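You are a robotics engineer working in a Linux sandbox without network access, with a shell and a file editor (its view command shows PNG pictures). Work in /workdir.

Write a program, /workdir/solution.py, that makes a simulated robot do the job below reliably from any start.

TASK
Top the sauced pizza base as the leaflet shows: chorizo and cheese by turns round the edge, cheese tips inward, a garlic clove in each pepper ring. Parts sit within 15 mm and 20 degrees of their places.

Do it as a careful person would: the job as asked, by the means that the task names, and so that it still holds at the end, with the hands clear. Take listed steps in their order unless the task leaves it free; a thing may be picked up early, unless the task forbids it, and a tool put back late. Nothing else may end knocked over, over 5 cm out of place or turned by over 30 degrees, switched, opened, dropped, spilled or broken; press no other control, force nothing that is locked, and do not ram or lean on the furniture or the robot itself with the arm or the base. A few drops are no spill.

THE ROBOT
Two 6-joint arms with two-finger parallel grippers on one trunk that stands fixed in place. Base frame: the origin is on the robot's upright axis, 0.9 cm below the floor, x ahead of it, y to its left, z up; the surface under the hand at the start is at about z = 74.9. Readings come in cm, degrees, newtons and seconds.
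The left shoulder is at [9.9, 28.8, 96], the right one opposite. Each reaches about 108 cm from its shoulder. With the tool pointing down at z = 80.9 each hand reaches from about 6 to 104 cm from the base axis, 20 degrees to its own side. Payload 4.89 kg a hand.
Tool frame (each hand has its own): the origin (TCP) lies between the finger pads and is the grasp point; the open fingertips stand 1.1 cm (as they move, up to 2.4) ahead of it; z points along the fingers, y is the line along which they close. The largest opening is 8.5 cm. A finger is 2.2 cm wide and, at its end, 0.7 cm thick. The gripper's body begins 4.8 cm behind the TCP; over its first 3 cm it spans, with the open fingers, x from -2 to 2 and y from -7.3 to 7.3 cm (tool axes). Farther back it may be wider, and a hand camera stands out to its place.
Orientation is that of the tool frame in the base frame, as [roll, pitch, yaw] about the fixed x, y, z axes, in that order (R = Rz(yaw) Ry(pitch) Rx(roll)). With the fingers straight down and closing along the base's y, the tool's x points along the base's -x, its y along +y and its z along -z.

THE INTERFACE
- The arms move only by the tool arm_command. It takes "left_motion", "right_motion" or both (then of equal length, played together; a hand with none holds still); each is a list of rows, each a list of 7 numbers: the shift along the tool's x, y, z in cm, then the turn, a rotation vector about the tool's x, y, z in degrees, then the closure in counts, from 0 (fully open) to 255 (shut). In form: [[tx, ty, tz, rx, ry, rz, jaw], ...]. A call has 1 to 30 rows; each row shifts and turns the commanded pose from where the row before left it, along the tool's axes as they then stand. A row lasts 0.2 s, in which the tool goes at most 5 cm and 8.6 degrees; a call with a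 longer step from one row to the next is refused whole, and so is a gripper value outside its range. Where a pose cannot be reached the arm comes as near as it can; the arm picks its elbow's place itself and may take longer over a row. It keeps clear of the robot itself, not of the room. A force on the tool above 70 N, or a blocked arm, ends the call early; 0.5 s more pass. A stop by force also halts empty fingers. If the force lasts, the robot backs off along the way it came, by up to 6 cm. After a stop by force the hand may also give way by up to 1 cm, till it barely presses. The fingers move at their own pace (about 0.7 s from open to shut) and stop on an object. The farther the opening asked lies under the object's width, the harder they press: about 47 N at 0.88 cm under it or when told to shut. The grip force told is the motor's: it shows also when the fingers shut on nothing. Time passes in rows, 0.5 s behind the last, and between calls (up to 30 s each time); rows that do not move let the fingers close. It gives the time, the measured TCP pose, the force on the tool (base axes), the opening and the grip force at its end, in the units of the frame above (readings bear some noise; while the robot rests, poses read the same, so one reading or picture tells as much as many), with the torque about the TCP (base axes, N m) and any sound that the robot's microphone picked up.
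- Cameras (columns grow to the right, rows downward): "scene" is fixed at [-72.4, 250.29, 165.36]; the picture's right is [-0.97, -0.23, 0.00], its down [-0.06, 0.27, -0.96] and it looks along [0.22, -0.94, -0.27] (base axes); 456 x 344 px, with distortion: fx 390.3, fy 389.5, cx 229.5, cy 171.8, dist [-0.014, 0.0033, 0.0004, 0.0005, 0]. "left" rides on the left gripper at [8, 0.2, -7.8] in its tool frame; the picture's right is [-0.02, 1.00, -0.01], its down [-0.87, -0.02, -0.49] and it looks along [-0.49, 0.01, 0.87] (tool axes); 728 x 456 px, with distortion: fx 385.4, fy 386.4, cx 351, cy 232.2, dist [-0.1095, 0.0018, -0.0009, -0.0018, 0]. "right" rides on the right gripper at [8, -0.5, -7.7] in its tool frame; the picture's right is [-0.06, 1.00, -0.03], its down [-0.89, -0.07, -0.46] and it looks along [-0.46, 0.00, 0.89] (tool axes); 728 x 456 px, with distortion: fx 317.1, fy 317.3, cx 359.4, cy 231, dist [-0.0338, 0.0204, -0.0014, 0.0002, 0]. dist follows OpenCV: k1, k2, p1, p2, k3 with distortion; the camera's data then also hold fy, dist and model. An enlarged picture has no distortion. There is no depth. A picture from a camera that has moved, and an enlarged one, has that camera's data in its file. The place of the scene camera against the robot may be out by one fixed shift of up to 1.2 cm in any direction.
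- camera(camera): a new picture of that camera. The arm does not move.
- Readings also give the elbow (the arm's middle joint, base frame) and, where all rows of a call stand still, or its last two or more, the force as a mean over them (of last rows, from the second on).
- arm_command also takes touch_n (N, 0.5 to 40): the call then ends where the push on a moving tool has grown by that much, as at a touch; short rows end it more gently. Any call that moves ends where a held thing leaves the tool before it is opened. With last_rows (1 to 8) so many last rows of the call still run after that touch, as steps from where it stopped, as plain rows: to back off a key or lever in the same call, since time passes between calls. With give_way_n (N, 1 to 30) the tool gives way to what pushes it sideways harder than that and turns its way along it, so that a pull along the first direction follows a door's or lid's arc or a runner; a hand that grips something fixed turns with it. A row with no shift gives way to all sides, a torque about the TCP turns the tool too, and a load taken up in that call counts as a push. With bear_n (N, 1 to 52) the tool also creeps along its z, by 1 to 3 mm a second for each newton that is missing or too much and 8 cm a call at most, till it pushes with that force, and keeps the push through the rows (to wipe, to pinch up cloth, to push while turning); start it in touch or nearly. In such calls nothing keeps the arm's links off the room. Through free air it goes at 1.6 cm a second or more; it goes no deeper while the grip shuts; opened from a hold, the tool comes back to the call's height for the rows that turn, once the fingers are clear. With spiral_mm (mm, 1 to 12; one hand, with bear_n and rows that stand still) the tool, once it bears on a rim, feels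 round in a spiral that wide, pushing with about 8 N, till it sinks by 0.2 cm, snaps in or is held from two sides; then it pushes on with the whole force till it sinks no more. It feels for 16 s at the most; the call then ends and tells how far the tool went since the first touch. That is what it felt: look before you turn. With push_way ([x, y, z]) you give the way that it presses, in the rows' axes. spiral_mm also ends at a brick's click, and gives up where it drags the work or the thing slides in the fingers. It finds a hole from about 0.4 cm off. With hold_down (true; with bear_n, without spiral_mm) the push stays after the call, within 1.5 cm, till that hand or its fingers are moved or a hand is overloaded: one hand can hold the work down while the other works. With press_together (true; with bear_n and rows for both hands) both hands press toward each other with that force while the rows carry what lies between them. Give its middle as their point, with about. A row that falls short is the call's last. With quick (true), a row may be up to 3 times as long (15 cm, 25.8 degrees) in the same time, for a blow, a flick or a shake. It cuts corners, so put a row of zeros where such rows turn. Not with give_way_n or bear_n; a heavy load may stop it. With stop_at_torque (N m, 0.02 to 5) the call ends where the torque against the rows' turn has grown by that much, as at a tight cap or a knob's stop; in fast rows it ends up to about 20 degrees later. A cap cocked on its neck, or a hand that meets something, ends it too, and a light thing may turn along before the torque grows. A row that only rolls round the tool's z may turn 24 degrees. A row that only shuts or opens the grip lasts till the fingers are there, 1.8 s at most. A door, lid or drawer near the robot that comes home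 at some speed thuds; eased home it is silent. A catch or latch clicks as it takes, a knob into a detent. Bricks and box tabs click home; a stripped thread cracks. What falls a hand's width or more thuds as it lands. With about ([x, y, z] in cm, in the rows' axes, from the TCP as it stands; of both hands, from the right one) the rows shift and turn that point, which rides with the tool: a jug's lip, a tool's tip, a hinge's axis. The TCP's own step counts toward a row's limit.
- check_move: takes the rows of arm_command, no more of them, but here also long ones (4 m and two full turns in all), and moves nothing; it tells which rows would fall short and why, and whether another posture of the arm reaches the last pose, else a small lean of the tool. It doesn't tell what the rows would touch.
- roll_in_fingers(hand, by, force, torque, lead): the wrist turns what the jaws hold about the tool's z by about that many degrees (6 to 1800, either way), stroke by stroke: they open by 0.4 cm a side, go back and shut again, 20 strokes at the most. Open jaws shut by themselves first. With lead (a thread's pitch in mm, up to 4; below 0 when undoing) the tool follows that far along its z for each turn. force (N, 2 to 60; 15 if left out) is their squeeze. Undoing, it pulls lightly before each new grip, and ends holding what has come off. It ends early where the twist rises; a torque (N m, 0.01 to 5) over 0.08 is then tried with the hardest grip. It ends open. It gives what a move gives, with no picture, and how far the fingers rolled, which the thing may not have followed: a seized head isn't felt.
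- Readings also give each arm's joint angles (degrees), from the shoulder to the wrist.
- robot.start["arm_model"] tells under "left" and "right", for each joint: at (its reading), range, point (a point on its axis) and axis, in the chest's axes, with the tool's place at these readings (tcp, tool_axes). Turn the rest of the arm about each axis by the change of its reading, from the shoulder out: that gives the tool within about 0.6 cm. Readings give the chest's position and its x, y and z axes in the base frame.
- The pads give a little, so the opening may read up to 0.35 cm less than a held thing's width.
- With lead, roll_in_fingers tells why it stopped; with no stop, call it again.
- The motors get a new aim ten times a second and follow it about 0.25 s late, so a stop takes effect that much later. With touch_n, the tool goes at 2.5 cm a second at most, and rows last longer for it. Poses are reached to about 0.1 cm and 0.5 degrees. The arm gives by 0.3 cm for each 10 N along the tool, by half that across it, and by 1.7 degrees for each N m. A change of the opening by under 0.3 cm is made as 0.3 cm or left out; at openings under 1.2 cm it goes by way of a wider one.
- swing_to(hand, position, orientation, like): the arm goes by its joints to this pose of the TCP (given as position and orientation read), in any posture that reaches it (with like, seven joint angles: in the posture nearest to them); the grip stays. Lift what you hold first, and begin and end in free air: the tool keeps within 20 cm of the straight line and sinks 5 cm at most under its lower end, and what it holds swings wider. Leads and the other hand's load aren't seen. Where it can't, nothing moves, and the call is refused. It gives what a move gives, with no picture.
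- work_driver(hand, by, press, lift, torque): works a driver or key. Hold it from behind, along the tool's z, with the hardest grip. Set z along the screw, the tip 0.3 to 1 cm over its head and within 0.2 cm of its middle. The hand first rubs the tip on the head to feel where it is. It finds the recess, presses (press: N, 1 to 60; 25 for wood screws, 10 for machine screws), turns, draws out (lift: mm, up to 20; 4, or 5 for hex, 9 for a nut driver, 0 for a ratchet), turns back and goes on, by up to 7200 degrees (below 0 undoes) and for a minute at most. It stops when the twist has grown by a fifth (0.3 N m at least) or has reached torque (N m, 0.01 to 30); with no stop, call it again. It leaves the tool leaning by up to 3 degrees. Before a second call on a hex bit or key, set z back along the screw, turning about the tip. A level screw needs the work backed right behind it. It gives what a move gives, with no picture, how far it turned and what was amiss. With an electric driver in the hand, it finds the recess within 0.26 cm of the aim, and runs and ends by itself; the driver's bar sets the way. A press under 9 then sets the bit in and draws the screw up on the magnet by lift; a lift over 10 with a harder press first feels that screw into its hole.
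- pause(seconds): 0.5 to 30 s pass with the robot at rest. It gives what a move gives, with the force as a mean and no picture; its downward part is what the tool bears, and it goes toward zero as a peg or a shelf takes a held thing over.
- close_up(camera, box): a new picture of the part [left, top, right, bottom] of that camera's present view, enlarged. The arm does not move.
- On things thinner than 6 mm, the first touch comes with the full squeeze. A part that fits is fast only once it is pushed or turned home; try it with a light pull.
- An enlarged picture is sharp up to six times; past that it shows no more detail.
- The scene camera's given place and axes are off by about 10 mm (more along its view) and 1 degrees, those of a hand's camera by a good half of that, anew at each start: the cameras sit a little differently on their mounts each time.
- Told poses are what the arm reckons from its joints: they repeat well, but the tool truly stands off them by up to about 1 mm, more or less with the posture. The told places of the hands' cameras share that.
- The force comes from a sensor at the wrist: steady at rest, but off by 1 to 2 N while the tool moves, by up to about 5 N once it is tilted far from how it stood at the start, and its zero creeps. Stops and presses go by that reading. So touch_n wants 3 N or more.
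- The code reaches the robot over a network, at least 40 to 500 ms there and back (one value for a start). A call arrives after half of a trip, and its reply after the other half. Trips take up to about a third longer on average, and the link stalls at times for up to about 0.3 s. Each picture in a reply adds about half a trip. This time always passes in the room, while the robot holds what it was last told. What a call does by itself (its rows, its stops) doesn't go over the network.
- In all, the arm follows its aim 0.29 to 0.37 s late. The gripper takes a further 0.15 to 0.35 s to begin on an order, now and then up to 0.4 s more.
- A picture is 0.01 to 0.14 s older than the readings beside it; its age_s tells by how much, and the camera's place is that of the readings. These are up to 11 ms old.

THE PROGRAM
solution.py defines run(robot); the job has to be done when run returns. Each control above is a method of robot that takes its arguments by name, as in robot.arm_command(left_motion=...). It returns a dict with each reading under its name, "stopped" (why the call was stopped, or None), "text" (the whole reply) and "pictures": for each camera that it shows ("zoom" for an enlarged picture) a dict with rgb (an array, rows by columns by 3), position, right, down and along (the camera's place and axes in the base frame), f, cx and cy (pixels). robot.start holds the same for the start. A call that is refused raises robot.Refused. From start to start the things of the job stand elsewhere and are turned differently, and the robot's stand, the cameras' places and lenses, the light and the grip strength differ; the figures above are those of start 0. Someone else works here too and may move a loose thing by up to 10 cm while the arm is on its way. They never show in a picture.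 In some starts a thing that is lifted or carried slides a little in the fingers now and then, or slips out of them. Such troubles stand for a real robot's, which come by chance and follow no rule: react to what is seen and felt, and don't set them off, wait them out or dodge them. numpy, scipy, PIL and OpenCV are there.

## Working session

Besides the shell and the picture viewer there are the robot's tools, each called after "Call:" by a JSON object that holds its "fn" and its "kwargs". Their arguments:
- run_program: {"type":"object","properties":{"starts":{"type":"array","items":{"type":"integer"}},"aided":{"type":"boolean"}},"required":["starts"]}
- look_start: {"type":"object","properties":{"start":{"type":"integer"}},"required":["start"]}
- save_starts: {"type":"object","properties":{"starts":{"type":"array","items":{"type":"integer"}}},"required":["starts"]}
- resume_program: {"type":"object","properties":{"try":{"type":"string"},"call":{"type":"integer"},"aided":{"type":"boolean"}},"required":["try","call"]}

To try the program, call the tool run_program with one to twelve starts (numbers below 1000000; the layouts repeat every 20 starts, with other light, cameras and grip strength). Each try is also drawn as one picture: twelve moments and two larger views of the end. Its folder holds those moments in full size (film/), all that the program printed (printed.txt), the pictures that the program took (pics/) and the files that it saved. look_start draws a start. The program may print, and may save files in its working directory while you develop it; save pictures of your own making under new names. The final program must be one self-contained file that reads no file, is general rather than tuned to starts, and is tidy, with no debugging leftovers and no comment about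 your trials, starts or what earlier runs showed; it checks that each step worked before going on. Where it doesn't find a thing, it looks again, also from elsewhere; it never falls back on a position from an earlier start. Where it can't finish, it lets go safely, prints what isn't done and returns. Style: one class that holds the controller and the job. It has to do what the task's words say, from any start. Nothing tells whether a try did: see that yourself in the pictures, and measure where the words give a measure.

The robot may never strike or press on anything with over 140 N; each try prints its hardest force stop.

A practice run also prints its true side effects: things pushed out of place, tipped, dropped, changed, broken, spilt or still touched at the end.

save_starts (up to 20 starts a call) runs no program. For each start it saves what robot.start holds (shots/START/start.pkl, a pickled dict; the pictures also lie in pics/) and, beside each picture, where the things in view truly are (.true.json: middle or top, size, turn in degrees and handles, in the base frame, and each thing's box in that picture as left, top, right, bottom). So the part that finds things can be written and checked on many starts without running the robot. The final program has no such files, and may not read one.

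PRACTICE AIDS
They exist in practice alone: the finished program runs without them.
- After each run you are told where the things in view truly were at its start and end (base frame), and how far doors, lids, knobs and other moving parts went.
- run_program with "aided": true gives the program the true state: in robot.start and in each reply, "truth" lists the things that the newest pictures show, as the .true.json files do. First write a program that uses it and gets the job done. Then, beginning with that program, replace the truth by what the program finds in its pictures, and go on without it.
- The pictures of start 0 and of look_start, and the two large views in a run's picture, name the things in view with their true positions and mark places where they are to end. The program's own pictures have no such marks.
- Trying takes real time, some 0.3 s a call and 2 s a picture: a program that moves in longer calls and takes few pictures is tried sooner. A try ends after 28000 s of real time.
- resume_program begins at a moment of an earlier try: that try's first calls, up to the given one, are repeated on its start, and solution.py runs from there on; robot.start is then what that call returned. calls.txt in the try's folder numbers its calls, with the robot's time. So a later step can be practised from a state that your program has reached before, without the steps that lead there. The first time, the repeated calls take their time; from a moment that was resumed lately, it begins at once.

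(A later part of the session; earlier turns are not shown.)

```bash
cd /workdir && sed -n 1,360p dev/p2_vision.py
```

```text
# ---------------------------------------------------------------- the pizza base

def spot_sauce(views, z):
    """Rough centre and radius of the large red disc, or None."""
    grid = level_grid(WORK_AREA, z, 2)
    red, seen = np.zeros((2, *grid.shape[:2]), np.float32)
    for view in views:
        colours, clear = sample(view, grid)
        colours = log_colour(colours)
        red += clear & (colours[..., 0] - colours[..., 1] > 0.55)
        seen += clear
    share = red / np.maximum(seen, 1)
    reach = np.hypot(*np.mgrid[-32:33, -32:33]) / 2
    best = (0.3, None)
    for radius in np.arange(10.5, 14.6, 0.5):
        disc, rim = reach < radius, (reach >= radius) & (reach < radius + 1.5)
        match = cv2.filter2D(share, -1, disc / disc.sum() - rim / rim.sum())
        band = disc & (reach > radius - 1.5)
        match += cv2.filter2D(share, -1, band / band.sum() - rim / rim.sum())
        _, peak, _, (column, row) = cv2.minMaxLoc(match / 2)
        if peak > best[0]:
            best = (peak, (grid[row, column].astype(float), radius))
    return best[1]


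def sauce_edge(view, centre, radius, span):
    """Where sauce meets crust, sought within `span` of the given circle.

    Returns rays to it in the camera's axes, and how many rays there should have been.
    """
    outward = heading(np.arange(0.0, 360.0, 3.0))
    points = centre + outward[:, None] * (radius + np.arange(-span, span, 0.02))[:, None]
    colours, clear = sample(view, points)
    redness = log_colour(colours) @ np.float32([1, -1, 0])
    rise = gaussian_filter1d(-redness if span > 1 else colours[..., 1], 4, axis=1, order=1)
    sight = unit(centre + outward * radius - view.eye)
    in_sight = clear.all(axis=1) & ((sight * outward).sum(axis=1) > -0.3) & (sight[:, 2] < -0.55)
    found = in_sight & (redness[:, :8].mean(axis=1) - redness[:, -8:].mean(axis=1) > 0.12)
    return (points[found, rise[found].argmax(axis=1)] - view.eye) @ view.axes.T, in_sight.sum()


def sauce_in_place(view, centre, radius, span):
    """False where the view shows that the sauce's edge is not within `span` of this circle."""
    edge, expected = sauce_edge(view, centre, radius, span)
    return expected < 12 or len(edge) > 0.6 * expected


def calibrate(views, centre, radius, table=None):
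    """Fit the sauce's circle and both cameras' mounting errors to its edge in all views."""
    mount = {"left": slice(4, 10), "right": slice(10, 16)}

    def misfit(guess, edges):
        parts = [0.05 * guess[4:]]
        if table is not None:
            parts.append(np.full(40, guess[2] - table - SAUCE_HEIGHT * guess[3] / SAUCE_RADIUS))
        for view, edge in zip(views, edges):
            view = remounted(view, guess[mount[view.hand]])
            parts.append(apart(cast(view.eye, edge @ view.axes, guess[2]), guess) - guess[3])
        return np.concatenate(parts)

    found = np.r_[centre, radius, np.zeros(12)]
    for span in (1.8, 0.6, 0.4):
        edges = [sauce_edge(remounted(view, found[mount[view.hand]]), found[:3], found[3], span)[0]
                 for view in views]
        found = least_squares(misfit, found, args=(edges,), loss="soft_l1", f_scale=0.04).x
    return found[:3], found[3], {hand: found[mount[hand]] for hand in SIDE}


def centre_sauce(views, centre, radius):
    """Refine the centre of a sauce disc whose height and radius are known."""
    for span in (1.8, 0.6, 0.4):
        edge = np.vstack([cast(view.eye, sauce_edge(view, centre, radius, span)[0] @ view.axes, centre[2])
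                          for view in views])
        if len(edge) < 40:
            return None
        fit = least_squares(lambda guess: apart(edge, guess) - radius, centre[:2], loss="soft_l1", f_scale=0.04)
        centre = np.r_[fit.x, centre[2]]
    return centre


# Points all round the crust, half a degree apart, in units of the sauce's radius.
CRUST_BAND = heading(np.arange(0.0, 360.0, 0.5)) * np.linspace(1.02, 1.15, 66)[:, None, None]


def crust_waves(colours, clear):
    """How far the crust's wavy ridge strays outward, from the colours at CRUST_BAND."""
    band = gaussian_filter(log_colour(colours).mean(axis=2), 2, mode=("nearest", "wrap"))
    smooth = gaussian_filter1d(band, 16, axis=1, mode="wrap")
    slope = np.gradient(smooth, axis=0)[14:48]
    stray = -((band - smooth)[14:48] * slope).sum(axis=0) / ((slope ** 2).sum(axis=0) + 1e-6)
    usable = gaussian_filter1d(clear.all(axis=0) * 1.0, 12, mode="wrap") > 0.95
    return np.clip(stray, -2, 2) * usable


def crust_turn(seen, drawn, about):
    """The turn within 68 degrees of `about` that lays the drawn crust on the one seen."""
    turns = np.round(about) + np.arange(-68.0, 68.5, 0.5)
    match = np.array([seen @ np.roll(drawn, round(2 * angle)) for angle in turns])
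    match /= np.linalg.norm(seen) * np.linalg.norm(drawn) + 1e-9
    return turns[match.argmax()] if match.max() > 0.35 else about


# ---------------------------------------------------------------- the leaflet

def on_leaflet(leaflet, spots):
    """Base-frame points of spots on the sheet; a leaflet is (x, y, z, yaw, width)."""
    away, right = heading(leaflet[..., 3]), heading(leaflet[..., 3] - 90)
    slope = np.radians(LEAFLET_SLOPE)
    upward = away * np.cos(slope) + UP * np.sin(slope)
    spots = np.asarray(spots, float)
    return leaflet[..., :3] + leaflet[..., 4:] * (spots[..., :1] * right + spots[..., 1:] * upward)


def leaflet_corners(leaflet):
    """Corners of the wedge that the sheet and its prop take up."""
    sheet = on_leaflet(leaflet, list(product((-0.505, 0.505), (0.0, LEAFLET_LENGTH))))
    return np.vstack([sheet, sheet * (1, 1, 0) + UP * leaflet[2]])


def find_leaflet(views, table):
    """The leaflet's pose from its eight red discs on white paper, or None."""
    around = heading(np.arange(0.0, 360.0, 45.0))[:, :2]
    redness = [cv2.GaussianBlur(log_colour(view.rgb) @ np.float32([1, -1, 0]), (0, 0), 1.5)
               for view in views]

    def contrast(trials, inside, outside):
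        leaflets = np.insert(trials, 2, table, axis=1).astype(np.float32)
        spokes = LEAFLET_DISC_SIZES[:, None] * around
        spots = [(LEAFLET_DISCS[:, None] + spokes * share).reshape(-1, 2) for share in (inside, outside)]
        points = on_leaflet(leaflets[:, None, None], spots)
        total, seen = np.zeros((2, len(trials), len(spots[0])))
        for view, red in zip(views, redness):
            pixels = project(view, points).astype(np.float32).reshape(len(trials), -1, 2)
            value = cv2.remap(red, pixels, None, cv2.INTER_LINEAR).reshape(len(trials), 2, -1)
            clear = cv2.remap(view.clear, pixels, None, cv2.INTER_NEAREST).reshape(value.shape).all(axis=1)
            total += clear * np.tanh(3 * (value[:, 0] - value[:, 1]))
            seen += clear
        return (total / np.maximum(seen, 2)).mean(axis=1)

    grid = np.array(list(product(range(68, 112, 2), range(-26, 27, 2), (-12, -4, 4, 12), (38, 43))), float)
    rough = np.concatenate([contrast(part, 0.6, 1.27) for part in np.array_split(grid, 10)])
    starts, _ = climb(lambda trials: contrast(trials, 0.7, 1.25), grid[np.argsort(-rough)[:8]], (1, 1, 3, 2))
    found, scores = climb(lambda trials: contrast(trials, 0.95, 1.07), starts[:2], (0.4, 0.4, 1.2, 0.8), 16)
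    return np.insert(found[0], 2, table) if scores[0] > 0.2 else None


def read_order(view, leaflet):
    """The kinds of topping in the order of the leaflet's steps, told by their icons' colours."""
    patch = np.stack(np.meshgrid(*[np.linspace(-0.034, 0.034, 35)] * 2), axis=-1)
    icons = [log_colour(sample(view, on_leaflet(leaflet, icon + patch))[0]) for icon in LEAFLET_ICONS]
    middle = np.s_[12:23, 12:23]
    tests = {"chorizo": lambda icon: -np.median(icon[middle][..., 1]),
             "green ring": lambda icon: np.percentile(icon @ (-1, 1, 0), 90) - np.median(icon[middle] @ (-1, 1, 0)),
             "yellow ring": lambda icon: np.percentile(icon @ (1, 0, -1), 90) - np.median(icon[middle] @ (1, 0, -1)),
             "cheese": lambda icon: np.median(icon[middle] @ (1, 0, -1)) - np.percentile(icon @ (1, 0, -1), 20),
             "garlic": lambda icon: 0}
    order = [None] * len(icons)
    for kind, test in tests.items():
        step = max((step for step, taken in enumerate(order) if not taken), key=lambda step: test(icons[step]))
        order[step] = kind
    return order


def read_pattern(view, leaflet):
    """The places that the picture from above shows, and the waves of its crust.

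    A place's angle counts from the top of the picture, and so does its yaw.
    """
    def drawn(points):
        spots = LEAFLET_DISCS[-1] + (points[..., 1::-1] * (-1, 1)) * LEAFLET_DISC_SIZES[-1]
        return sample(view, on_leaflet(leaflet, spots))

    outward = heading(np.arange(0.0, 360.0, 3.0))[:, :2]
    spokes = outward[:, None] * np.linspace(0.85, 1.15, 120)[:, None]
    redness = gaussian_filter1d(log_colour(drawn(spokes)[0]) @ (1, -1, 0), 1.5, axis=1)
    red = redness > (np.percentile(redness[:, :50], 70) + np.percentile(redness[:, 75:], 70)) / 2
    edge = spokes[np.arange(len(red)), red.shape[1] - 1 - red[:, ::-1].argmax(axis=1)]

    def stretch(oval):
        return np.array([(oval[2], oval[4]), (oval[4], oval[3])])

    oval = least_squares(lambda oval: np.linalg.norm((edge - oval[:2]) @ np.linalg.inv(stretch(oval)), axis=1) - 1,
                         (0, 0, 1, 1, 0), loss="soft_l1", f_scale=0.003).x

    def colour(radius, angle, loop):
        points = (radius * heading(angle)[:2] + loop) / SAUCE_RADIUS
        return log_colour(drawn(points[None] @ stretch(oval) + oval[:2])[0][0])

    places = []
    inner, outer = np.arange(0.0, 360.0, 90.0), np.arange(0.0, 360.0, 30.0)
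    green = [np.percentile(colour(INNER_CIRCLE, angle, ring_outline(0.18)[:, :2]) @ (-1, 1, 0), 70) for angle in inner]
    for angle, is_green in zip(inner, green > np.median(green)):
        places += [(RINGS[0 if is_green else 1], INNER_CIRCLE, angle), ("garlic", INNER_CIRCLE, angle)]
    pale = [np.median(colour(OUTER_CIRCLE, angle, 0.5 * outward)[:, 1]) for angle in outer]
    for angle, is_pale in zip(outer, pale > np.median(pale)):
        places.append(("cheese" if is_pale else "chorizo", OUTER_CIRCLE, angle))
    places = [SimpleNamespace(kind=kind, radius=radius, angle=angle, piece=None) for kind, radius, angle in places]
    return places, crust_waves(*drawn(CRUST_BAND[..., :2] @ stretch(oval) + oval[:2]))


# ---------------------------------------------------------------- the table from above

def overhead(view, area, z, density):
    """The view laid on a level plane: window in the area's grid, log colours, weights."""
    grid = level_grid(area, z, density)
    foot, reach = view.eye[:2] - area[:2], view.eye[2] - z
    (left, top), (right, bottom) = (
        np.clip((foot + sign * reach) * density + (0, 0), low, np.array(grid.shape[1::-1]) - 8 + low).astype(int)
        for sign, low in ((-1, 0), (1, 8)))
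    window = np.s_[top:bottom, left:right]
    colours, clear = sample(view, grid[window])
    steepness = -unit(grid[window] - view.eye)[..., 2]
    weight = cv2.erode(clear.astype(np.uint8), np.ones((7, 7))) * np.clip(steepness - 0.72, 0, 0.2) / 0.2
    return window, log_colour(colours), weight.astype(np.float32)


def mosaic(views, z, density):
    """One log-colour picture of the work area from above, and where it shows anything."""
    layers = [overhead(view, WORK_AREA, z, density) for view in views]
    shape = level_grid(WORK_AREA, z, density).shape
    for _ in range(4):
        total, weights = np.zeros(shape, np.float32), np.full(shape[:2], 1e-6, np.float32)
        for window, colours, weight in layers:
            total[window] += colours * weight[..., None]
            weights[window] += weight
        picture = total / weights[..., None]
        for window, colours, weight in layers:
            if weight.any():
                colours -= np.median((colours - picture[window])[weight > 0][::7], axis=0)
    return picture, weights > 0.05


def rectangle_corners(rectangles):
    """Corners of rectangles given as (x, y, length, width, yaw)."""
    rectangles = np.asarray(rectangles, float)[..., None, :]
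    along, across = heading(rectangles[..., 4])[..., :2], heading(rectangles[..., 4] + 90)[..., :2]
    shares = np.array([(0.5, 0.5), (-0.5, 0.5), (-0.5, -0.5), (0.5, -0.5)]) * rectangles[..., 2:4]
    return rectangles[..., :2] + shares[..., :1] * along + shares[..., 1:] * across


def find_boards(views, table, pizza):
    """The wooden boards' corners; wood is warmer in colour than the table."""
    density = 5
    picture, seen = mosaic(views, table + BOARD_HEIGHT, density)
    warmth = cv2.GaussianBlur(picture @ np.float32([1, 0, -1]), (0, 0), 1.0)
    seen &= apart(level_grid(WORK_AREA, table, density), pizza.centre) > PAN_RADIUS * pizza.scale
    seen = seen.astype(np.uint8)

    def contrast(trials, offset):
        corners = rectangle_corners(trials)
        sides = np.roll(corners, -1, axis=1) - corners
        points = corners[:, :, None] + sides[:, :, None] * np.linspace(0.05, 0.95, 12)[:, None]
        outward = unit(sides[..., ::-1] * (1, -1))[:, :, None]
        cells = [((points + sign * offset * outward - WORK_AREA[:2]) * density)
                 .reshape(len(trials), -1, 2).astype(np.float32) for sign in (-1, 1)]
        inside, outside = (cv2.remap(warmth, cell, None, cv2.INTER_LINEAR) for cell in cells)
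        known = np.prod([cv2.remap(seen, cell, None, cv2.INTER_NEAREST) for cell in cells], axis=0)
        by_side = np.sort((known * np.tanh(6 * (inside - outside))).reshape(len(trials), 4, -1).mean(axis=2))
        return by_side @ (0.25, 0.45, 0.15, 0.15) * (trials[:, 2:4].min(axis=1) > 15)

    grid = np.array(list(product(range(40, 100, 2), range(-58, 59, 2), [28], [23], range(-90, 90, 12))), float)
    rough = contrast(grid, 2.0)
    boards = []
    for _ in range(2):
        starts, _ = climb(lambda trials: contrast(trials, 1.0), grid[np.argsort(-rough)[:10]], (1, 1, 2, 2, 4))
        found, scores = climb(lambda trials: contrast(trials, 0.25), starts[:3], (0.4, 0.4, 0.8, 0.8, 1.5), 16)
        if scores[0] < 0.25:
            break
        boards.append(rectangle_corners(found[0]))
        rough[apart(grid, found[0]) < 20] = -1
    return boards


# ---------------------------------------------------------------- the toppings

def ring_outline(inset):
    angles = np.arange(0.0, 360.0, 10.0)
    return heading(angles) * (2.5 - inset + 0.2 * abs(np.sin(np.radians(2 * angles))))[:, None]


def silhouette(points, side=UP):
    """The loop of the points that outline a convex body seen from that side, counter-clockwise."""
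    return points[ConvexHull(points @ turn(swing(UP, side))[:, :2]).vertices]


# A clove is a row of rounded boxes along its x axis: (x, y of the slice's middle, its size).
CLOVE_SLICES = ((-1.26, 0.21, 0.36), (-1.06, 0.15, 0.67), (-0.59, 0.04, 0.95), (0.0, 0.0, 1.0),
                (0.5, 0.06, 0.84), (0.89, 0.17, 0.58), (1.3, 0.32, 0.15))
CLOVE_SECTION = [spoke / np.linalg.norm(spoke / (0.735, 0.62), 3.2)
                 for spoke in heading(np.arange(0.0, 360.0, 22.5))[:, :2]]
CLOVE = np.array([(x, y + size * across, size * up) for x, y, size in CLOVE_SLICES for across, up in CLOVE_SECTION])
# The rolls at which a clove comes to rest, and its pitch at each.
CLOVE_FACES = {0: 0, 83: -16, -174: -10, -107: 0}
OUTLINE = {
    "chorizo": 1.83 * heading(np.arange(0.0, 360.0, 10.0)),
    "cheese": np.array([(-1.95, 0.5, 0), (-1.95, -0.5, 0), (1.68, -1.49, 0), (1.68, 1.49, 0)]),
    "garlic": silhouette(CLOVE),
    "green ring": ring_outline(0.0),
    "yellow ring": ring_outline(0.0),
}
RING_HOLE = ring_outline(0.37)[::-1]
CHEESE_WITH_RIND = np.array([(-1.95, 0.5, 0), (-1.95, -0.5, 0), (1.95, -1.52, 0), (1.95, 1.52, 0)])
LOOPS = {kind: [outline] + [RING_HOLE] * (kind in RINGS) for kind, outline in OUTLINE.items()}
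BODY = {kind: np.vstack([outline + side * UP * THICKNESS[kind] for side in (-0.5, 0.5)])
        for kind, outline in {**OUTLINE, "cheese": CHEESE_WITH_RIND}.items()}
BODY["garlic"] = CLOVE
EDGE_HEIGHT = {kind: thickness / 2 * (kind != "garlic") for kind, thickness in THICKNESS.items()}
ALL_SIDES = np.array([heading(137.5 * index) * np.sqrt(1 - height ** 2) + UP * height
                      for index, height in enumerate(np.linspace(-0.997, 0.997, 300))], np.float32)

# Weights of the log colours under which a topping stands out: (on table or board, on sauce).
CONTRAST = {
    "chorizo": ((1, -1.3, 0.3), (-1, 0, 0)),
    "cheese": ((0, 1, 0), (0, 1, 0)),
    "garlic": ((0, 0.5, 0.5), (0, 0.5, 0.5)),
    "green ring": ((-1, 1.5, -0.5), (-1, 1, 0)),
    "yellow ring": ((0.7, 0.7, -1), (0, 1, 0)),
}
# Ranges of the log colours against the table's: red over green, green over blue, green.
HUES = {
    "chorizo": ((0.1, 1.4), (-0.6, 0.9), (-2.5, 0.4)),
    "cheese": ((-0.2, 0.16), (-0.2, 0.4), (-0.6, 1.5)),
    "garlic": ((-0.2, 0.16), (-0.25, 0.3), (-0.6, 1.5)),
    "green ring": ((-0.8, -0.02), (0.15, 2.5), (-1.8, 0.6)),
    "yellow ring": ((-0.02, 0.5), (0.3, 2.5), (-1.0, 1.0)),
}
ZOOM_HUE_SLACK = np.array([0.15, 0.15, 1.0])
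LINE_DIRECTIONS = 16
YAW_STEPS = {"chorizo": (0,), "cheese": range(0, 360, 20), "garlic": range(0, 360, 30),
             "green ring": (0, 30, 60), "yellow ring": (0, 30, 60)}
YAW_STARTS = {"chorizo": (0,), "cheese": (0, 120, 240), "garlic": range(0, 360, 60),
              "green ring": (0, 45), "yellow ring": (0, 45)}


def stencil(kind, yaw, scale, density):
    """The topping's top face, or a clove's bright back, as a filter kernel, divided by its outline's length."""
    scale *= 0.76 if kind == "garlic" else 1.0
    fine, half = 4, int(3.2 * density)
    size = 2 * half + 1
    loops = [loop @ turn(UP * yaw)[:2].T * scale * density * fine + (size * fine - 1) / 2 for loop in LOOPS[kind]]
    face = cv2.fillPoly(np.zeros((size * fine,) * 2, np.float32),
                        [np.round(loop).astype(np.int32) for loop in loops], 1.0)
    length = sum(cv2.arcLength(loop.astype(np.float32), True) for loop in loops) / fine
    return cv2.resize(face, (size, size), interpolation=cv2.INTER_AREA) / length


def bulge(channel):
    """Summed over a region, this tells how much of its outline runs along a falling edge."""
    channel = cv2.GaussianBlur(channel, (0, 0), 0.7)
    along_y, along_x = np.gradient(channel)
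    strength = np.hypot(along_x, along_y) + 0.03
    return -np.gradient(along_x / strength, axis=1) - np.gradient(along_y / strength, axis=0)


def spot_toppings(views, area, table, pizza):
    """Rough poses of whatever looks like a topping in the area, the likeliest first."""
    density, heights = 7, table + np.array([0.75, 1.35, 2.0])
    grid = level_grid(area, table, density)
    radius = apart(grid, pizza.centre) / pizza.scale
```

```bash
cd /workdir && sed -n 360,680p dev/p2_vision.py; cat dev/devlog.py
```

```text
    radius = apart(grid, pizza.centre) / pizza.scale
    on_sauce, on_rim = radius < SAUCE_RADIUS + 1, abs(radius - PAN_RADIUS + 0.8) < 1.5
    fused = np.zeros((len(heights), len(CONTRAST) + 1, *radius.shape), np.float32)
    for view in views:
        window, colours, weight = overhead(view, area, heights[1], density)
        layers = [weight * np.where(on_sauce[window], bulge(colours @ np.float32(red)),
                                    bulge(colours @ np.float32(plain))) for plain, red in CONTRAST.values()]
        foot = (view.eye[:2] - grid[window][0, 0, :2]) * density
        for level, z in zip(fused, heights):
            shrink = (view.eye[2] - z) / (view.eye[2] - heights[1])
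            warp = np.column_stack([np.eye(2) * shrink, foot * (1 - shrink)])
            for total, layer in zip(level, layers + [weight]):
                total[window] += cv2.warpAffine(layer, warp, weight.shape[::-1])
    spotted = []
    for index, kind in enumerate(CONTRAST):
        options = list(product(range(len(heights)), YAW_STEPS[kind]))
        means = fused[:, index] / (fused[:, -1] + 0.05)
        best, choice = np.zeros(radius.shape, np.float32), np.zeros(radius.shape, np.uint8)
        for number, (level, yaw) in enumerate(options):
            match = cv2.filter2D(means[level], -1, stencil(kind, yaw, pizza.scale, density))
            choice[match > best] = number
            best = np.maximum(best, match)
        peaks = (best == cv2.dilate(best, np.ones((15, 15)))) & (best > 0.25) & ~on_rim
        for row, column in np.argwhere(peaks):
            level, yaw = options[choice[row, column]]
            centre = np.r_[grid[row, column, :2], heights[level] - (0.1 if kind == "garlic" else 0.35)]
            spotted.append(topping(kind, centre, turn(UP * yaw), score=best[row, column]))
    return sorted(spotted, key=lambda piece: -piece.score)


def rim_points(loop, count):
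    """Evenly spaced points along a closed outline, and its direction at each."""
    sides = np.roll(loop, -1, axis=0) - loop
    lengths = np.linalg.norm(sides, axis=1)
    ends = np.cumsum(lengths)
    marks = (np.arange(count) + 0.5) * ends[-1] / count
    index = np.searchsorted(ends, marks)
    return loop[index] + sides[index] * (1 - (ends[index] - marks) / lengths[index])[:, None], unit(sides[index])


@lru_cache(maxsize=None)
def rim_table(kind):
    if kind == "garlic":
        return np.float32([rim_points(silhouette(CLOVE, side), 32) for side in ALL_SIDES]).swapaxes(0, 1)
    return np.float32(np.hstack([rim_points(loop, 32) for loop in LOOPS[kind]]))[:, None]


def rims(kind, scale, axes, toward_eye):
    """For toppings with these axes: points along the edges that show, their direction, and the way outward.

    The edges are a clove's silhouette, about its middle, and otherwise those of the top face, about that.
    """
    if kind == "garlic":
        facing = np.float32(unit(toward_eye))
        local = rim_table(kind)[:, (np.einsum("pi,pij->pj", facing, axes) @ ALL_SIDES.T).argmax(axis=1)]
    else:
        facing, local = axes[:, :, 2], rim_table(kind)
    points, tangents = local @ axes.transpose(0, 2, 1)
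    return points * np.float32(scale), tangents, np.cross(tangents, facing[:, None])


def pose_axes(poses):
    """Axes of toppings whose poses are (x, y, z of the edges' middle, yaw, tilt about x and y, roll, pitch)."""
    lying = Rotation.from_euler("xyz", poses[:, [6, 7, 3]], degrees=True).as_matrix()
    return turn(poses[:, [4, 5, 3]] * (1, 1, 0)) @ lying


def level_patch(view, centre, reach, density):
    """The view's log colours on a level square round the centre."""
    area = np.r_[centre[:2] - reach, centre[:2] + reach]
    colours, clear = sample(view, level_grid(area, centre[2], density))
    return SimpleNamespace(colours=log_colour(colours), clear=clear, eye=view.eye,
                           z=centre[2], origin=area[:2], density=density)


def patch_cells(patch, rays):
    """Rows and columns at which rays from the patch's eye meet it."""
    spots = patch.eye[:2] + rays[..., :2] * ((patch.z - patch.eye[2]) / rays[..., 2:])
    cells = np.clip((spots - patch.origin) * patch.density + 0.5, 0, min(patch.clear.shape) - 1).astype(int)
    return cells[..., 1], cells[..., 0]


def slope_maps(view, centre, blurs):
    """For each blur, a patch with the slopes of its colours, as heights of steps."""
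    pixel = np.linalg.norm(view.eye - centre) / view.focal[0]
    for blur in blurs:
        patch = level_patch(view, centre, 5.0, min(1.6 / blur, 36))
        colours = cv2.GaussianBlur(patch.colours, (0, 0), blur * patch.density)
        slopes = np.stack(np.gradient(colours, axis=(1, 0)), axis=2) * patch.clear[..., None, None]
        slopes[[0, -1]] = slopes[:, [0, -1]] = 0
        yield patch, np.float32(slopes * 2.5 * np.hypot(blur, pixel) * patch.density)


def slice_support(kind, contrast, scale, poses, axes, patch, slopes):
    """For each pose, the share of a flat topping's visible edges that the picture bears out."""
    toward_eye = patch.eye - poses[:, :3]
    rim, tangents, normals = rims(kind, scale, axes, toward_eye)
    sight = rim - np.float32(toward_eye[:, None])
    across = unit(np.cross(sight, tangents)[..., :2] + np.float32(1e-6))

    def response(rays):
        slope = slopes[patch_cells(patch, rays)]
        over = slope[..., 0, :] * across[..., :1] + slope[..., 1, :] * across[..., 1:]
        step = np.einsum("...c,...c", over, over)
        stray = np.maximum(np.einsum("...dc,...dc", slope, slope) - step, 0)
        return np.sqrt(step) / (np.sqrt(step + 16 * stray) + 0.2), over

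    upper, over = response(sight)
    edges = upper * (0.65 - 0.35 * np.tanh(12 * (over @ np.float32(contrast))))
    lower, _ = response(sight - axes[:, None, :, 2] * np.float32(THICKNESS[kind] * scale))
    facing = np.clip(-8 * np.einsum("...c,...c", unit(sight), normals) - 0.4, 0, 1)
    share = 0.7 if kind == "chorizo" else 0.3
    return (edges + facing * (share * lower + (1 - share) * (upper if kind == "cheese" else edges) - edges)).mean(axis=1)


@lru_cache(maxsize=None)
def line_filters():
    """For each direction, a filter for thin lines and one for sharp steps; both ignore soft shading."""
    y, x = np.mgrid[-9:10, -9:10]
    filters = []
    for (cosine, sine, _), power in product(heading(np.arange(LINE_DIRECTIONS) * 180 / LINE_DIRECTIONS), (0, 1)):
        across, along = x * cosine + y * sine, y * cosine - x * sine
        bells = [np.exp(-(across / width) ** 2 / 2 - (along / 3.6) ** 2 / 2) for width in (0.9, 1.8)]
        sharp, soft = (bell * across ** power / (bell * across ** (2 * power)).sum() for bell in bells)
        filters.append(np.float32((sharp - soft) / np.linalg.norm(sharp - soft) * (0.6, 1.0)[power]))
    return filters


def line_maps(view, centre, blurs):
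    """For each blur, a patch with how surely a sharp edge, however faint, runs in each direction."""
    patch = level_patch(view, centre, 3.0, min(1.5 * view.focal[0] / np.linalg.norm(view.eye - centre), 36))
    grey = patch.colours @ np.float32([0.1, 0.6, 0.3])
    energy = np.array([cv2.filter2D(grey, -1, kernel) ** 2 for kernel in line_filters()])
    energy = energy[::2] + energy[1::2]
    peak = cv2.dilate(energy.max(axis=0), cv2.getStructuringElement(cv2.MORPH_ELLIPSE, (7, 7)))
    lines = patch.clear * energy / (peak + 8 * np.median(energy) + 1e-6)
    for blur in blurs:
        yield patch, np.array([cv2.GaussianBlur(line, (0, 0), 0.75 * blur * patch.density) for line in lines])


def clove_support(scale, poses, axes, patch, lines):
    """For each pose, how well the picture bears out a clove's silhouette; its weakest arcs count most."""
    toward_eye = patch.eye - poses[:, :3]
    rim, tangents, _ = rims("garlic", scale, axes, toward_eye)
    sight = rim - np.float32(toward_eye[:, None])
    direction = np.round(bearing(np.cross(sight, tangents)) * LINE_DIRECTIONS / 180).astype(int) % LINE_DIRECTIONS
    arcs = lines[(direction, *patch_cells(patch, sight))].reshape(len(poses), 8, -1).mean(axis=2)
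    return 0.9 * (1 / (1 / (arcs + 0.15)).mean(axis=1) - 0.15)


def likeness(piece, views, scale, faint=0.07):
    """A factor for a piece's score: 0 unless it has its kind's hue and stands out on all sides.

    Edges as `faint` as given halve it. It also makes up for the share of the edges that is hidden.
    """
    kind, hues, steps, shown = piece.kind, [], [], []
    middle = piece.centre + piece.axes[:, 2] * EDGE_HEIGHT[kind] * scale
    for view in views:
        (rim,), _, (outward,) = rims(kind, scale, piece.axes[None], (view.eye - middle)[None])
        face = rim - 0.17 * outward if kind in RINGS else 0.55 * rim
        crossings = rim + outward * np.linspace(-0.25, 0.625, 8)[:, None, None]
        colours, clear = sample(view, middle + np.vstack([[face, rim], crossings]))
        shown.append(clear[1].mean())
        if shown[-1] > 0.15:
            colours = log_colour(colours[:, clear[1]]) - view.grey
            hues.append(np.median(colours[0], axis=0))
            steps.append(np.percentile(np.ptp(colours[2:], axis=0).max(axis=1), 15))
    if not hues:
        return 0.0
    red, green, blue = np.mean(hues, axis=0)
    slacks = ZOOM_HUE_SLACK * (views[0].camera == "zoom")
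    for hue, (low, high), slack in zip((red - green, green - blue, green), HUES[kind], slacks):
        if not low - slack < hue < high + slack:
            return 0.0
    return np.mean(steps) / (np.mean(steps) + faint) / max(np.mean(shown), 0.5)


def fit_topping(guess, views, pizza, ground, search):
    """Refine a topping's pose against its edges in the views.

    The search is "quick", "thorough", or "level", which keeps the height and the tilt.
    How far a clove has rolled off its proper face is given apart from its axes; it takes two views to tell.
    """
    kind, scale, clove = guess.kind, pizza.scale, guess.kind == "garlic"
    rise = EDGE_HEIGHT[kind] * scale
    top = guess.centre + guess.axes[:, 2] * rise
    levels = height_at(ground, guess.centre + 0.8 * COMPASS) + THICKNESS[kind] * scale / 2 + rise
    contrast = CONTRAST[kind][int(apart(top, pizza.centre) < SAUCE_RADIUS * scale)]
    make_maps, support = (line_maps, clove_support) if clove else (slope_maps, partial(slice_support, kind, contrast))
    stages = list(zip(*[make_maps(view, top, (0.1,) if search == "quick" else (0.14, 0.07, 0.03)) for view in views]))
    spread = np.r_[0.2, 0.2, 0.3, 10, (4, 4) if clove else (9, 9), 0, 0]
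    slant = swing(UP, guess.axes[:, 2])
    yaw = bearing(turn(-slant) @ guess.axes[:, 0])
    if search == "level":
        spread[[2, 4, 5]] = 0
        stances = [(top + shift, slant) for shift in [0, *(0.45 * COMPASS[::2])]]
    else:
        stances = [(top, slant), (np.r_[top[:2], levels.max()], np.zeros(3))]

    def plausible(maps, poses):
        axes = np.float32(pose_axes(poses))
        return (np.mean([support(scale, poses, axes, *edges) for edges in maps], axis=0)
                - 0.0008 * np.minimum(np.hypot(poses[:, 4], poses[:, 5]), 40 if clove else 10)
                - 0.3 * np.maximum(levels.min() - 0.2 - poses[:, 2], 0)
                - 0.08 * (clove and len(views) == 1) * (abs(wrap(poses[:, 3] - yaw)) > 30))

    def settle(poses):
        for maps, keep, share in zip(stages, (None, 8, 4), (1, 0.6, 0.25)):
            distinct = [pose for index, pose in enumerate(poses)
                        if not any((abs(pose - other) <= spread * 0.6).all() for other in poses[:index])]
            poses, scores = climb(partial(plausible, maps), distinct[:keep], spread * share, 12, shrink=0.87)
        return scores[0], poses[0]

    rolls = CLOVE_FACES if clove and len(views) > 1 and search != "quick" else [guess.roll]
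    results = [settle([np.r_[place, yaw + extra, lean[:2], roll, CLOVE_FACES[roll]]
                       for (place, lean), extra in product(stances, YAW_STARTS[kind])]) for roll in rolls]
    if search == "thorough" and not clove:
        first = results[0][1]
        results.append(settle([
            np.r_[first[:2] + shift * np.cross(axis, UP)[:2], levels.min() + angle / 60,
                  first[3] + extra, angle * axis[:2], 0, 0]
            for angle, axis, shift, extra in product((24, 44), COMPASS, (-0.2, 0.2), YAW_STARTS[kind])]))
    score, pose = max(results, key=lambda result: result[0])
    level = levels[abs(levels - pose[2]).argmin()]
    if np.hypot(*pose[4:6]) < (15 if clove else 9) and abs(pose[2] - level) < 0.33:
        pose[[2, 4, 5]] = level, 0, 0
    axes, unrolled = pose_axes(np.array([pose, np.r_[pose[:6], 0, 0]]))
    piece = topping(kind, pose[:3] - axes[:, 2] * rise, axes, roll=round(pose[6]))
    piece.raw, piece.all = score, results  #DEV
    piece.score, piece.axes = score * likeness(piece, views, scale, 0.003 if clove else 0.07), unrolled
    return piece


def topping(kind, centre, axes, roll=0, **more):
    return SimpleNamespace(kind=kind, centre=centre, axes=axes, roll=roll, **more)


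def body_points(piece, scale):
    return piece.centre + scale * BODY[piece.kind] @ piece.axes.T


def matches(piece, model, tolerance):
    """Whether a topping lies where and as the model does."""
    relative = model.axes.T @ piece.axes
    angles = (tilt(relative), abs(wrap(bearing(relative[:, 0]), SYMMETRY[piece.kind])))
    return np.linalg.norm(piece.centre - model.centre) < tolerance and max(angles) < TURN_TOLERANCE


def overlap(first, second, scale):
    """Whether two toppings claim the same room; a clove has room inside a ring."""
    distance, kinds = apart(first.centre, second.centre) / scale, {first.kind, second.kind}
    if "garlic" in kinds and kinds & set(RINGS):
        return False
    return distance < (1.2 if kinds == {"garlic"} else 2.0)


def find_toppings(views, pizza, ground, known):
    """The toppings that the views show besides the known ones, the most certain first."""
    fitted = []
    for guess in spot_toppings(views, WORK_AREA, ground.min(), pizza):
        nearest = sorted((view for view in views if sample(view, (guess.centre + COMPASS)[None])[1].mean() > 0.6),
                         key=lambda view: np.linalg.norm(view.eye - guess.centre))[:3]
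        if nearest and guess.score * likeness(guess, nearest, pizza.scale) > 0.16:
            piece = fit_topping(guess, nearest, pizza, ground, "quick")
            piece.score *= min(1.0, 0.45 + guess.score)
            if piece.score > 0.15:
                fitted.append(piece)
    found = []
    for piece in sorted(fitted, key=lambda piece: -piece.score - 0.3 * (piece.kind in RINGS)):
        if not any(overlap(piece, other, pizza.scale) for other in known + found):
            found.append(piece)
    return found


def pad_section(lean, depth):
    """Where a leant pad's level section begins and ends, this far over its low corner and counted from that."""
    slope = np.tan(np.radians(abs(lean)))
    return -depth * slope, min(PAD_WIDTH * np.cos(np.radians(lean)), depth / max(slope, 1e-6))


@lru_cache(maxsize=None)
def grasps(kind, scale):
    """Tool poses that hold a topping, in its own frame, the cheapest first.

    A grasp's width is the gap at which the fingers first touch the topping. It costs more
    where that depends on how well the pads are placed.
    """
    outline = scale * rim_points(silhouette(BODY[kind] * (1, 1, 0)), 400)[0]
    thickness, found = THICKNESS[kind] * scale, []
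    heights = (0.18, 0.42, thickness - 0.25) if kind == "garlic" else (0.18, 0.42)
    for (angle, anchor, cost), twin, slide, lean, height in product(
            GRIPS[kind], (0.0, 180.0), (0.0,) if kind in RINGS else (0.0, -0.5, 0.5),
            (0, -15, 15, -30, 30, -45, 45), heights):
        closing, along = heading(angle + twin), heading(angle + twin + 90)
        middle = scale * along[:2] @ anchor + slide
        first, last = pad_section(lean, thickness - height if kind in RINGS else 0.4)
        if kind in RINGS:
            span = (np.sqrt((2.2 * scale) ** 2 - (last - first) ** 2 / 4) - PAD_THICKNESS) * np.array([-1, 1])
        else:
            sure, span, possible = (outline[abs(outline @ along - middle) < (last - first) / 2 + slack] @ closing
                                    for slack in (-0.2, 0.0, 0.3))
            cost += 100 * max(0.0, np.ptp(possible) - np.ptp(sure) - 0.05)
        width = np.ptp(span)
        axes = turn(closing * lean) @ np.column_stack([along, closing, -UP])
        low_side = -1 if axes[2, 0] > 0 else 1
        low_corner = (along * (middle + low_side * (first + last) / 2) + closing * (span.min() + width / 2)
                      + UP * (height - thickness / 2))
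        found.append(SimpleNamespace(
            position=low_corner - axes @ (low_side * PAD_WIDTH / 2, 0, fingertip(width - SQUEEZE[kind])),
            axes=axes, width=width, inside=kind in RINGS,
            cost=cost + (lean / 10) ** 2 + (20 * abs(slide) + 100 * (height - 0.18)) * (1 + abs(lean) / 15)))
    return sorted(found, key=lambda grasp: grasp.cost)


def loose_gap(grasp, room):
    """The gap that leaves this much room between the fingers and the topping."""
    return max(grasp.width - 1.4, 0.3) if grasp.inside else min(grasp.width + room, WIDE_OPEN)


import pickle, time, traceback
NAME={'chorizo slice':'chorizo','sheep cheese piece':'cheese','garlic clove':'garlic','green pepper ring':'green ring','yellow pepper ring':'yellow ring'}
LIMIT=1000
Base=PizzaTopper
def f1(a): return '('+' '.join('%.1f'%x for x in a)+')'
def f2(a): return '('+' '.join('%.2f'%x for x in a)+')'
def tl(axes): return np.degrees(np.arccos(np.clip(abs(axes[2,2]),0,1)))
class PizzaTopper(Base):
    def __init__(s, robot):
        s.T=[]; s.log=[]; s.tag='survey'; s.t0=time.time(); s.now=[]; s.out=open('log.txt','w'); s.n=0; s.ev=[]; s.maxgrip=0; s.maxf=0; s.fits=[]
        class Wrap:
            start=robot.start; Refused=robot.Refused
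            def __getattr__(w,n):
                def f(**k):
                    r=getattr(robot,n)(**k); s.n+=1; s.note(r)
                    if s.n==LIMIT: raise RuntimeError('call limit')
                    if 'bear_n' in k: s.say('  bear',f2(r['left_position']),f1(r['left_force']),f2(r['right_position']),f1(r['right_force']))
                    if n=='arm_command':
                        s.maxgrip=max(s.maxgrip,r['left_grasp_force'],r['right_grasp_force']); s.maxf=max(s.maxf,*(np.linalg.norm(r[h+'_force']) for h in SIDE))
                        if r['stopped']: s.say('  STOP',r['stopped'][:140])
                    return r
                return f
        super().__init__(Wrap()); s.note(robot.start)
    def say(s,*a): print(f'[{s.n}/{len(s.log)}]',*a,file=s.out,flush=True)
    def event(s,*a): s.say('!!',*a); s.ev.append(f'{a[0]}@{s.n}')
    def note(s,r):
        s.now=r.get('truth') or []
        for t in s.now:
            if not any(u['name']==t['name'] and np.linalg.norm(np.subtract(u['centre'],t['centre']))<.5 for u in s.T): s.T.append(dict(t,seen=len(s.log)))
    def true(s,p):
        c=[t for t in s.now if NAME.get(t['name'])==p.kind and apart(t['centre'],p.centre)<4]
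        if not c: return ''
        t=min(c,key=lambda t:apart(t['centre'],p.centre))
        return 'true-me %s yaw %.0f tilt %.0f'%(f2(t['centre']-p.centre),wrap(t['yaw']-bearing(p.axes[:,0]),SYMMETRY[p.kind]),t['tilt'])
    def look(s,hand,target=None,radius=4.5):
        v=super().look(hand,target,radius); v.index=len(s.log)
        s.log.append(dict(hand=hand,tag=s.tag,fingers=v.fingers,P=None if target is None else list(target),truth=s.now,n=s.n)); return v
    def travel(s,hand,goal):
        ok=super().travel(hand,goal)
        if not ok and not s.reading['stopped']: s.event('short',hand,f1(goal[0]),f1(s.pose(hand)[0]),s.reading[hand+'_joint angles'],s.reading['text'][-260:].replace('\n',' '))
        return ok
    def fit(s,g,views,search):
        p=super().fit(g,views,search); s.fits.append((SimpleNamespace(kind=g.kind,centre=g.centre.copy(),axes=g.axes.copy()),[v.index for v in views],search,SimpleNamespace(**vars(p))))
        s.say('  fit',search,len(views),p.kind,f1(p.centre),'d',f2(p.centre-g.centre),'yaw %.0f (%.0f) tilt %.0f score %.2f'%(bearing(p.axes[:,0]),wrap(bearing(p.axes[:,0])-bearing(g.axes[:,0]),SYMMETRY[p.kind]),tl(p.axes),p.score),'roll %.0f'%p.roll if p.kind=='garlic' else '',s.true(p)); return p
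    def examine(s,g):
        p=super().examine(g)
        if p is None: s.event('notthere',g.kind,f1(g.centre))
        return p
    def plan_transfer(s,piece):
        t=time.process_time(); p=super().plan_transfer(piece)
        if p is None: s.event('noplan',piece.kind,f1(piece.centre)); return p
        s.say('PLAN',piece.kind,p.hand,'to',p.goal.place.angle if p.goal.place else 'REST','cost %.0f grasp %.0f dir %.0f w %.2f rooms %.2f %.2f leans %.0f %.0f t %.1f'%(p.cost,p.grasp.cost,bearing(p.grasp.axes[:,1])%180,p.grasp.width,p.pick_room,p.put_room,tl(p.pick[1]),tl(p.put[1]),time.process_time()-t))
        if not p.goal.place: s.ev.append(f'rest@{s.n}')
        return p
    def set_gap(s,hand,gap):
        super().set_gap(hand,gap)
        if s.grip_force(hand)>.5: s.say('  gap ask %.2f got %.2f F %.1f'%(gap,s.reading[hand+'_finger_gap'],s.grip_force(hand)))
    def grip_force(s,hand): return s.reading[hand+'_grasp_force']
    def holds(s,plan):
        ok=super().holds(plan); s.say('  holds',ok,'F %.1f'%s.grip_force(plan.hand))
        if not ok: s.event('lost',plan.goal.kind,f1(s.pose(plan.hand)[0]))
        return ok
    def still_there(s,hand,piece):
        ok=super().still_there(hand,piece)
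        if not ok: s.event('doubt',piece.kind)
        return ok
    def roll_over(s,piece):
        ok=super().roll_over(piece); s.event('roll',ok); return ok
    def lower(s,hand,goal):
        left=super().lower(hand,goal)
        if abs(left)>.08 or s.reading['stopped']: s.say('  lower left %.2f'%left,f1(s.reading[hand+'_force']))
        if left>.25 and s.places: s.event('touch')
        return left
    def check_topping(s,g,views):
        n=len(s.laid()); r=super().check_topping(g,views)
        if len(s.laid())==n and getattr(g,'place',1): s.event('off',g.kind)
        return r
    def take_stock(s,views):
        super().take_stock(views); s.say('STOCK',' '.join('%s(%.0f,%.0f)%.2f'%(p.kind[:3],*p.centre[:2],p.score) for p in s.loose))
    def search(s): s.event('search'); super().search()
    def inspect(s):
        s.say('INSPECT'); super().inspect()
    def locate_pizza(s):
        c=s.pizza.centre; v=super().locate_pizza(); s.say('PIZZA',f2(s.pizza.centre),s.pizza.yaw,'k %.3f table %.2f'%(s.pizza.scale,s.table))
        if apart(c,s.pizza.centre)>.4: s.event('panmoved')
        return v
    def work(s):
        try:
            super().work()
            s.tag='final'; s.final=s.locate_pizza()
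            k=s.pizza.scale; g=level_grid((-16,-16,16,16),0,14)[::-1,::-1].transpose(1,0,2)*k@turn(UP*s.pizza.yaw).T+s.pizza.centre+UP*.8
            cv2.imwrite('top.png',sample(s.final[0],g)[0][...,::-1].astype(np.uint8))
            if s.now:
                worst=[]
                for pl in s.places:
                    yaw=s.pizza.yaw+pl.angle; c=s.pizza.centre+k*pl.radius*heading(yaw)
                    m=[t for t in s.now if NAME.get(t['name'])==pl.kind and apart(t['centre'],c)<3]
                    if not m: m=[t for t in s.T if NAME.get(t['name'])==pl.kind and apart(t['centre'],c)<3][-1:]
                    worst.append((apart(m[0]['centre'],c),abs(wrap(m[0]['yaw']-yaw,SYMMETRY[pl.kind]))*(pl.kind!='chorizo'),m[0]['tilt']) if m else (9,0,0))
                print('TRUE worst',f2(np.max(worst,axis=0)))
        except Exception: s.say(traceback.format_exc()); raise
        finally:
            pickle.dump(dict(T=s.T,log=s.log,fits=s.fits,**{n:getattr(s,n) for n in ('camera_error','grey','table','pizza','leaflet','boards','loose','places','order','drawn_crust')}),open('data.pkl','wb'))
            print('grip %.1f force %.1f real %.0fs'%(s.maxgrip,s.maxf,time.time()-s.t0),' '.join(s.ev[:30]))
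```

```bash
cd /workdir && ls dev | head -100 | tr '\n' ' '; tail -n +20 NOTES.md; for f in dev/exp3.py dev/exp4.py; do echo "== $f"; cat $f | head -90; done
```

```text
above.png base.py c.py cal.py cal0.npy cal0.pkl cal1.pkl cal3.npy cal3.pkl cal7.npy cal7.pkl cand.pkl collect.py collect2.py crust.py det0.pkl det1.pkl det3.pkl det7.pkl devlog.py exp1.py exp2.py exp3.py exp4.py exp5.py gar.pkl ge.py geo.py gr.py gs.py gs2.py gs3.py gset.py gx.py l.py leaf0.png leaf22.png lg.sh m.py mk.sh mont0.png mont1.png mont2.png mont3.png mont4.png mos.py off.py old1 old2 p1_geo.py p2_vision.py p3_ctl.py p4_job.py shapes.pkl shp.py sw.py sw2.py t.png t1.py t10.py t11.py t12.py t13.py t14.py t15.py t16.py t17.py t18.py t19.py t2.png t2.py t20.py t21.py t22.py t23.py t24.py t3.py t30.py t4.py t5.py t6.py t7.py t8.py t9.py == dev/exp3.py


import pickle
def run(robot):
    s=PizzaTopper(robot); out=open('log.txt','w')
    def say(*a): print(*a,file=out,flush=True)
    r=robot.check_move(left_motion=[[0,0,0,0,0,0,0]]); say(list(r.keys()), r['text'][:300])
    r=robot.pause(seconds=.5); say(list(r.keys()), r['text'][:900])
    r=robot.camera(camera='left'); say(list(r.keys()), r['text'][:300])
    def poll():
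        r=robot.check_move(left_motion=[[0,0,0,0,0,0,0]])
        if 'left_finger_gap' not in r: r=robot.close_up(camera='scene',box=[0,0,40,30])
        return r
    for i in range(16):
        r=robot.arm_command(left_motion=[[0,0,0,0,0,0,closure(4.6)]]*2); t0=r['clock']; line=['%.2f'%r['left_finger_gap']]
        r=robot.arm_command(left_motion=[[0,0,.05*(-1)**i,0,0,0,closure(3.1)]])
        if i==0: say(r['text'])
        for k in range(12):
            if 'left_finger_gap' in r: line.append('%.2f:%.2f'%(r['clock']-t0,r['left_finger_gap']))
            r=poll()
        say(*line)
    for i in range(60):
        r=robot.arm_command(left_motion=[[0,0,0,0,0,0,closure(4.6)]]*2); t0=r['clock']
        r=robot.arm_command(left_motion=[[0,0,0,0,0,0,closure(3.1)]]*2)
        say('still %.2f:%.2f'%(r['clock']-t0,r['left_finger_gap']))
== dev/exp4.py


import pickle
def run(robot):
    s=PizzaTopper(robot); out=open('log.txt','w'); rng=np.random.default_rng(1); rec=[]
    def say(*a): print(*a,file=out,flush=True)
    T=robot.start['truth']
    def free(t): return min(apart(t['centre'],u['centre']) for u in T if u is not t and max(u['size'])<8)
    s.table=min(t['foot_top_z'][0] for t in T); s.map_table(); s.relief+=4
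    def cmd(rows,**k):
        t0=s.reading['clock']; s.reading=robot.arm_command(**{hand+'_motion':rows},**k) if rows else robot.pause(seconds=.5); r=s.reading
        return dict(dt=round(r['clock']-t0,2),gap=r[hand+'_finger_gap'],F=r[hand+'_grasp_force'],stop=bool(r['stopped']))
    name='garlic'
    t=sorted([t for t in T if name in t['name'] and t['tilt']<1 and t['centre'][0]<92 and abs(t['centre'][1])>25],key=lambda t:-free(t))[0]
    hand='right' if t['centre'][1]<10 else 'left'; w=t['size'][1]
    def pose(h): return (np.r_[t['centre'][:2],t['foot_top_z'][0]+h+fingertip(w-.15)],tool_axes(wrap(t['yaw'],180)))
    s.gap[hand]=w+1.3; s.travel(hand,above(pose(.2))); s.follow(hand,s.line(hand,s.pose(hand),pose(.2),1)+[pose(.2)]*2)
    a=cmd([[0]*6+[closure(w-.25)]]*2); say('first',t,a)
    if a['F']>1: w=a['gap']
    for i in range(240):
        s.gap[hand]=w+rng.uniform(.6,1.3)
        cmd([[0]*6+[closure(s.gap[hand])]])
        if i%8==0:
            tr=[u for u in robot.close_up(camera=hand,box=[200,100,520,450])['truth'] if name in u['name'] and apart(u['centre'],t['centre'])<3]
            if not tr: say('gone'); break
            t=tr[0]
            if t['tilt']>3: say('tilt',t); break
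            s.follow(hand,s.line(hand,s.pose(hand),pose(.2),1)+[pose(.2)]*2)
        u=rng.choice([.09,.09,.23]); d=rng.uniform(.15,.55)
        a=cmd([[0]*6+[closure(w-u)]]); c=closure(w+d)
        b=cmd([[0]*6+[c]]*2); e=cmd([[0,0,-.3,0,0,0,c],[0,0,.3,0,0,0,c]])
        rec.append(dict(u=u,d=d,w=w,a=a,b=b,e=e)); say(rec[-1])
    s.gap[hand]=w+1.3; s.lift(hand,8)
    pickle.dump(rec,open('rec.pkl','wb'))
```

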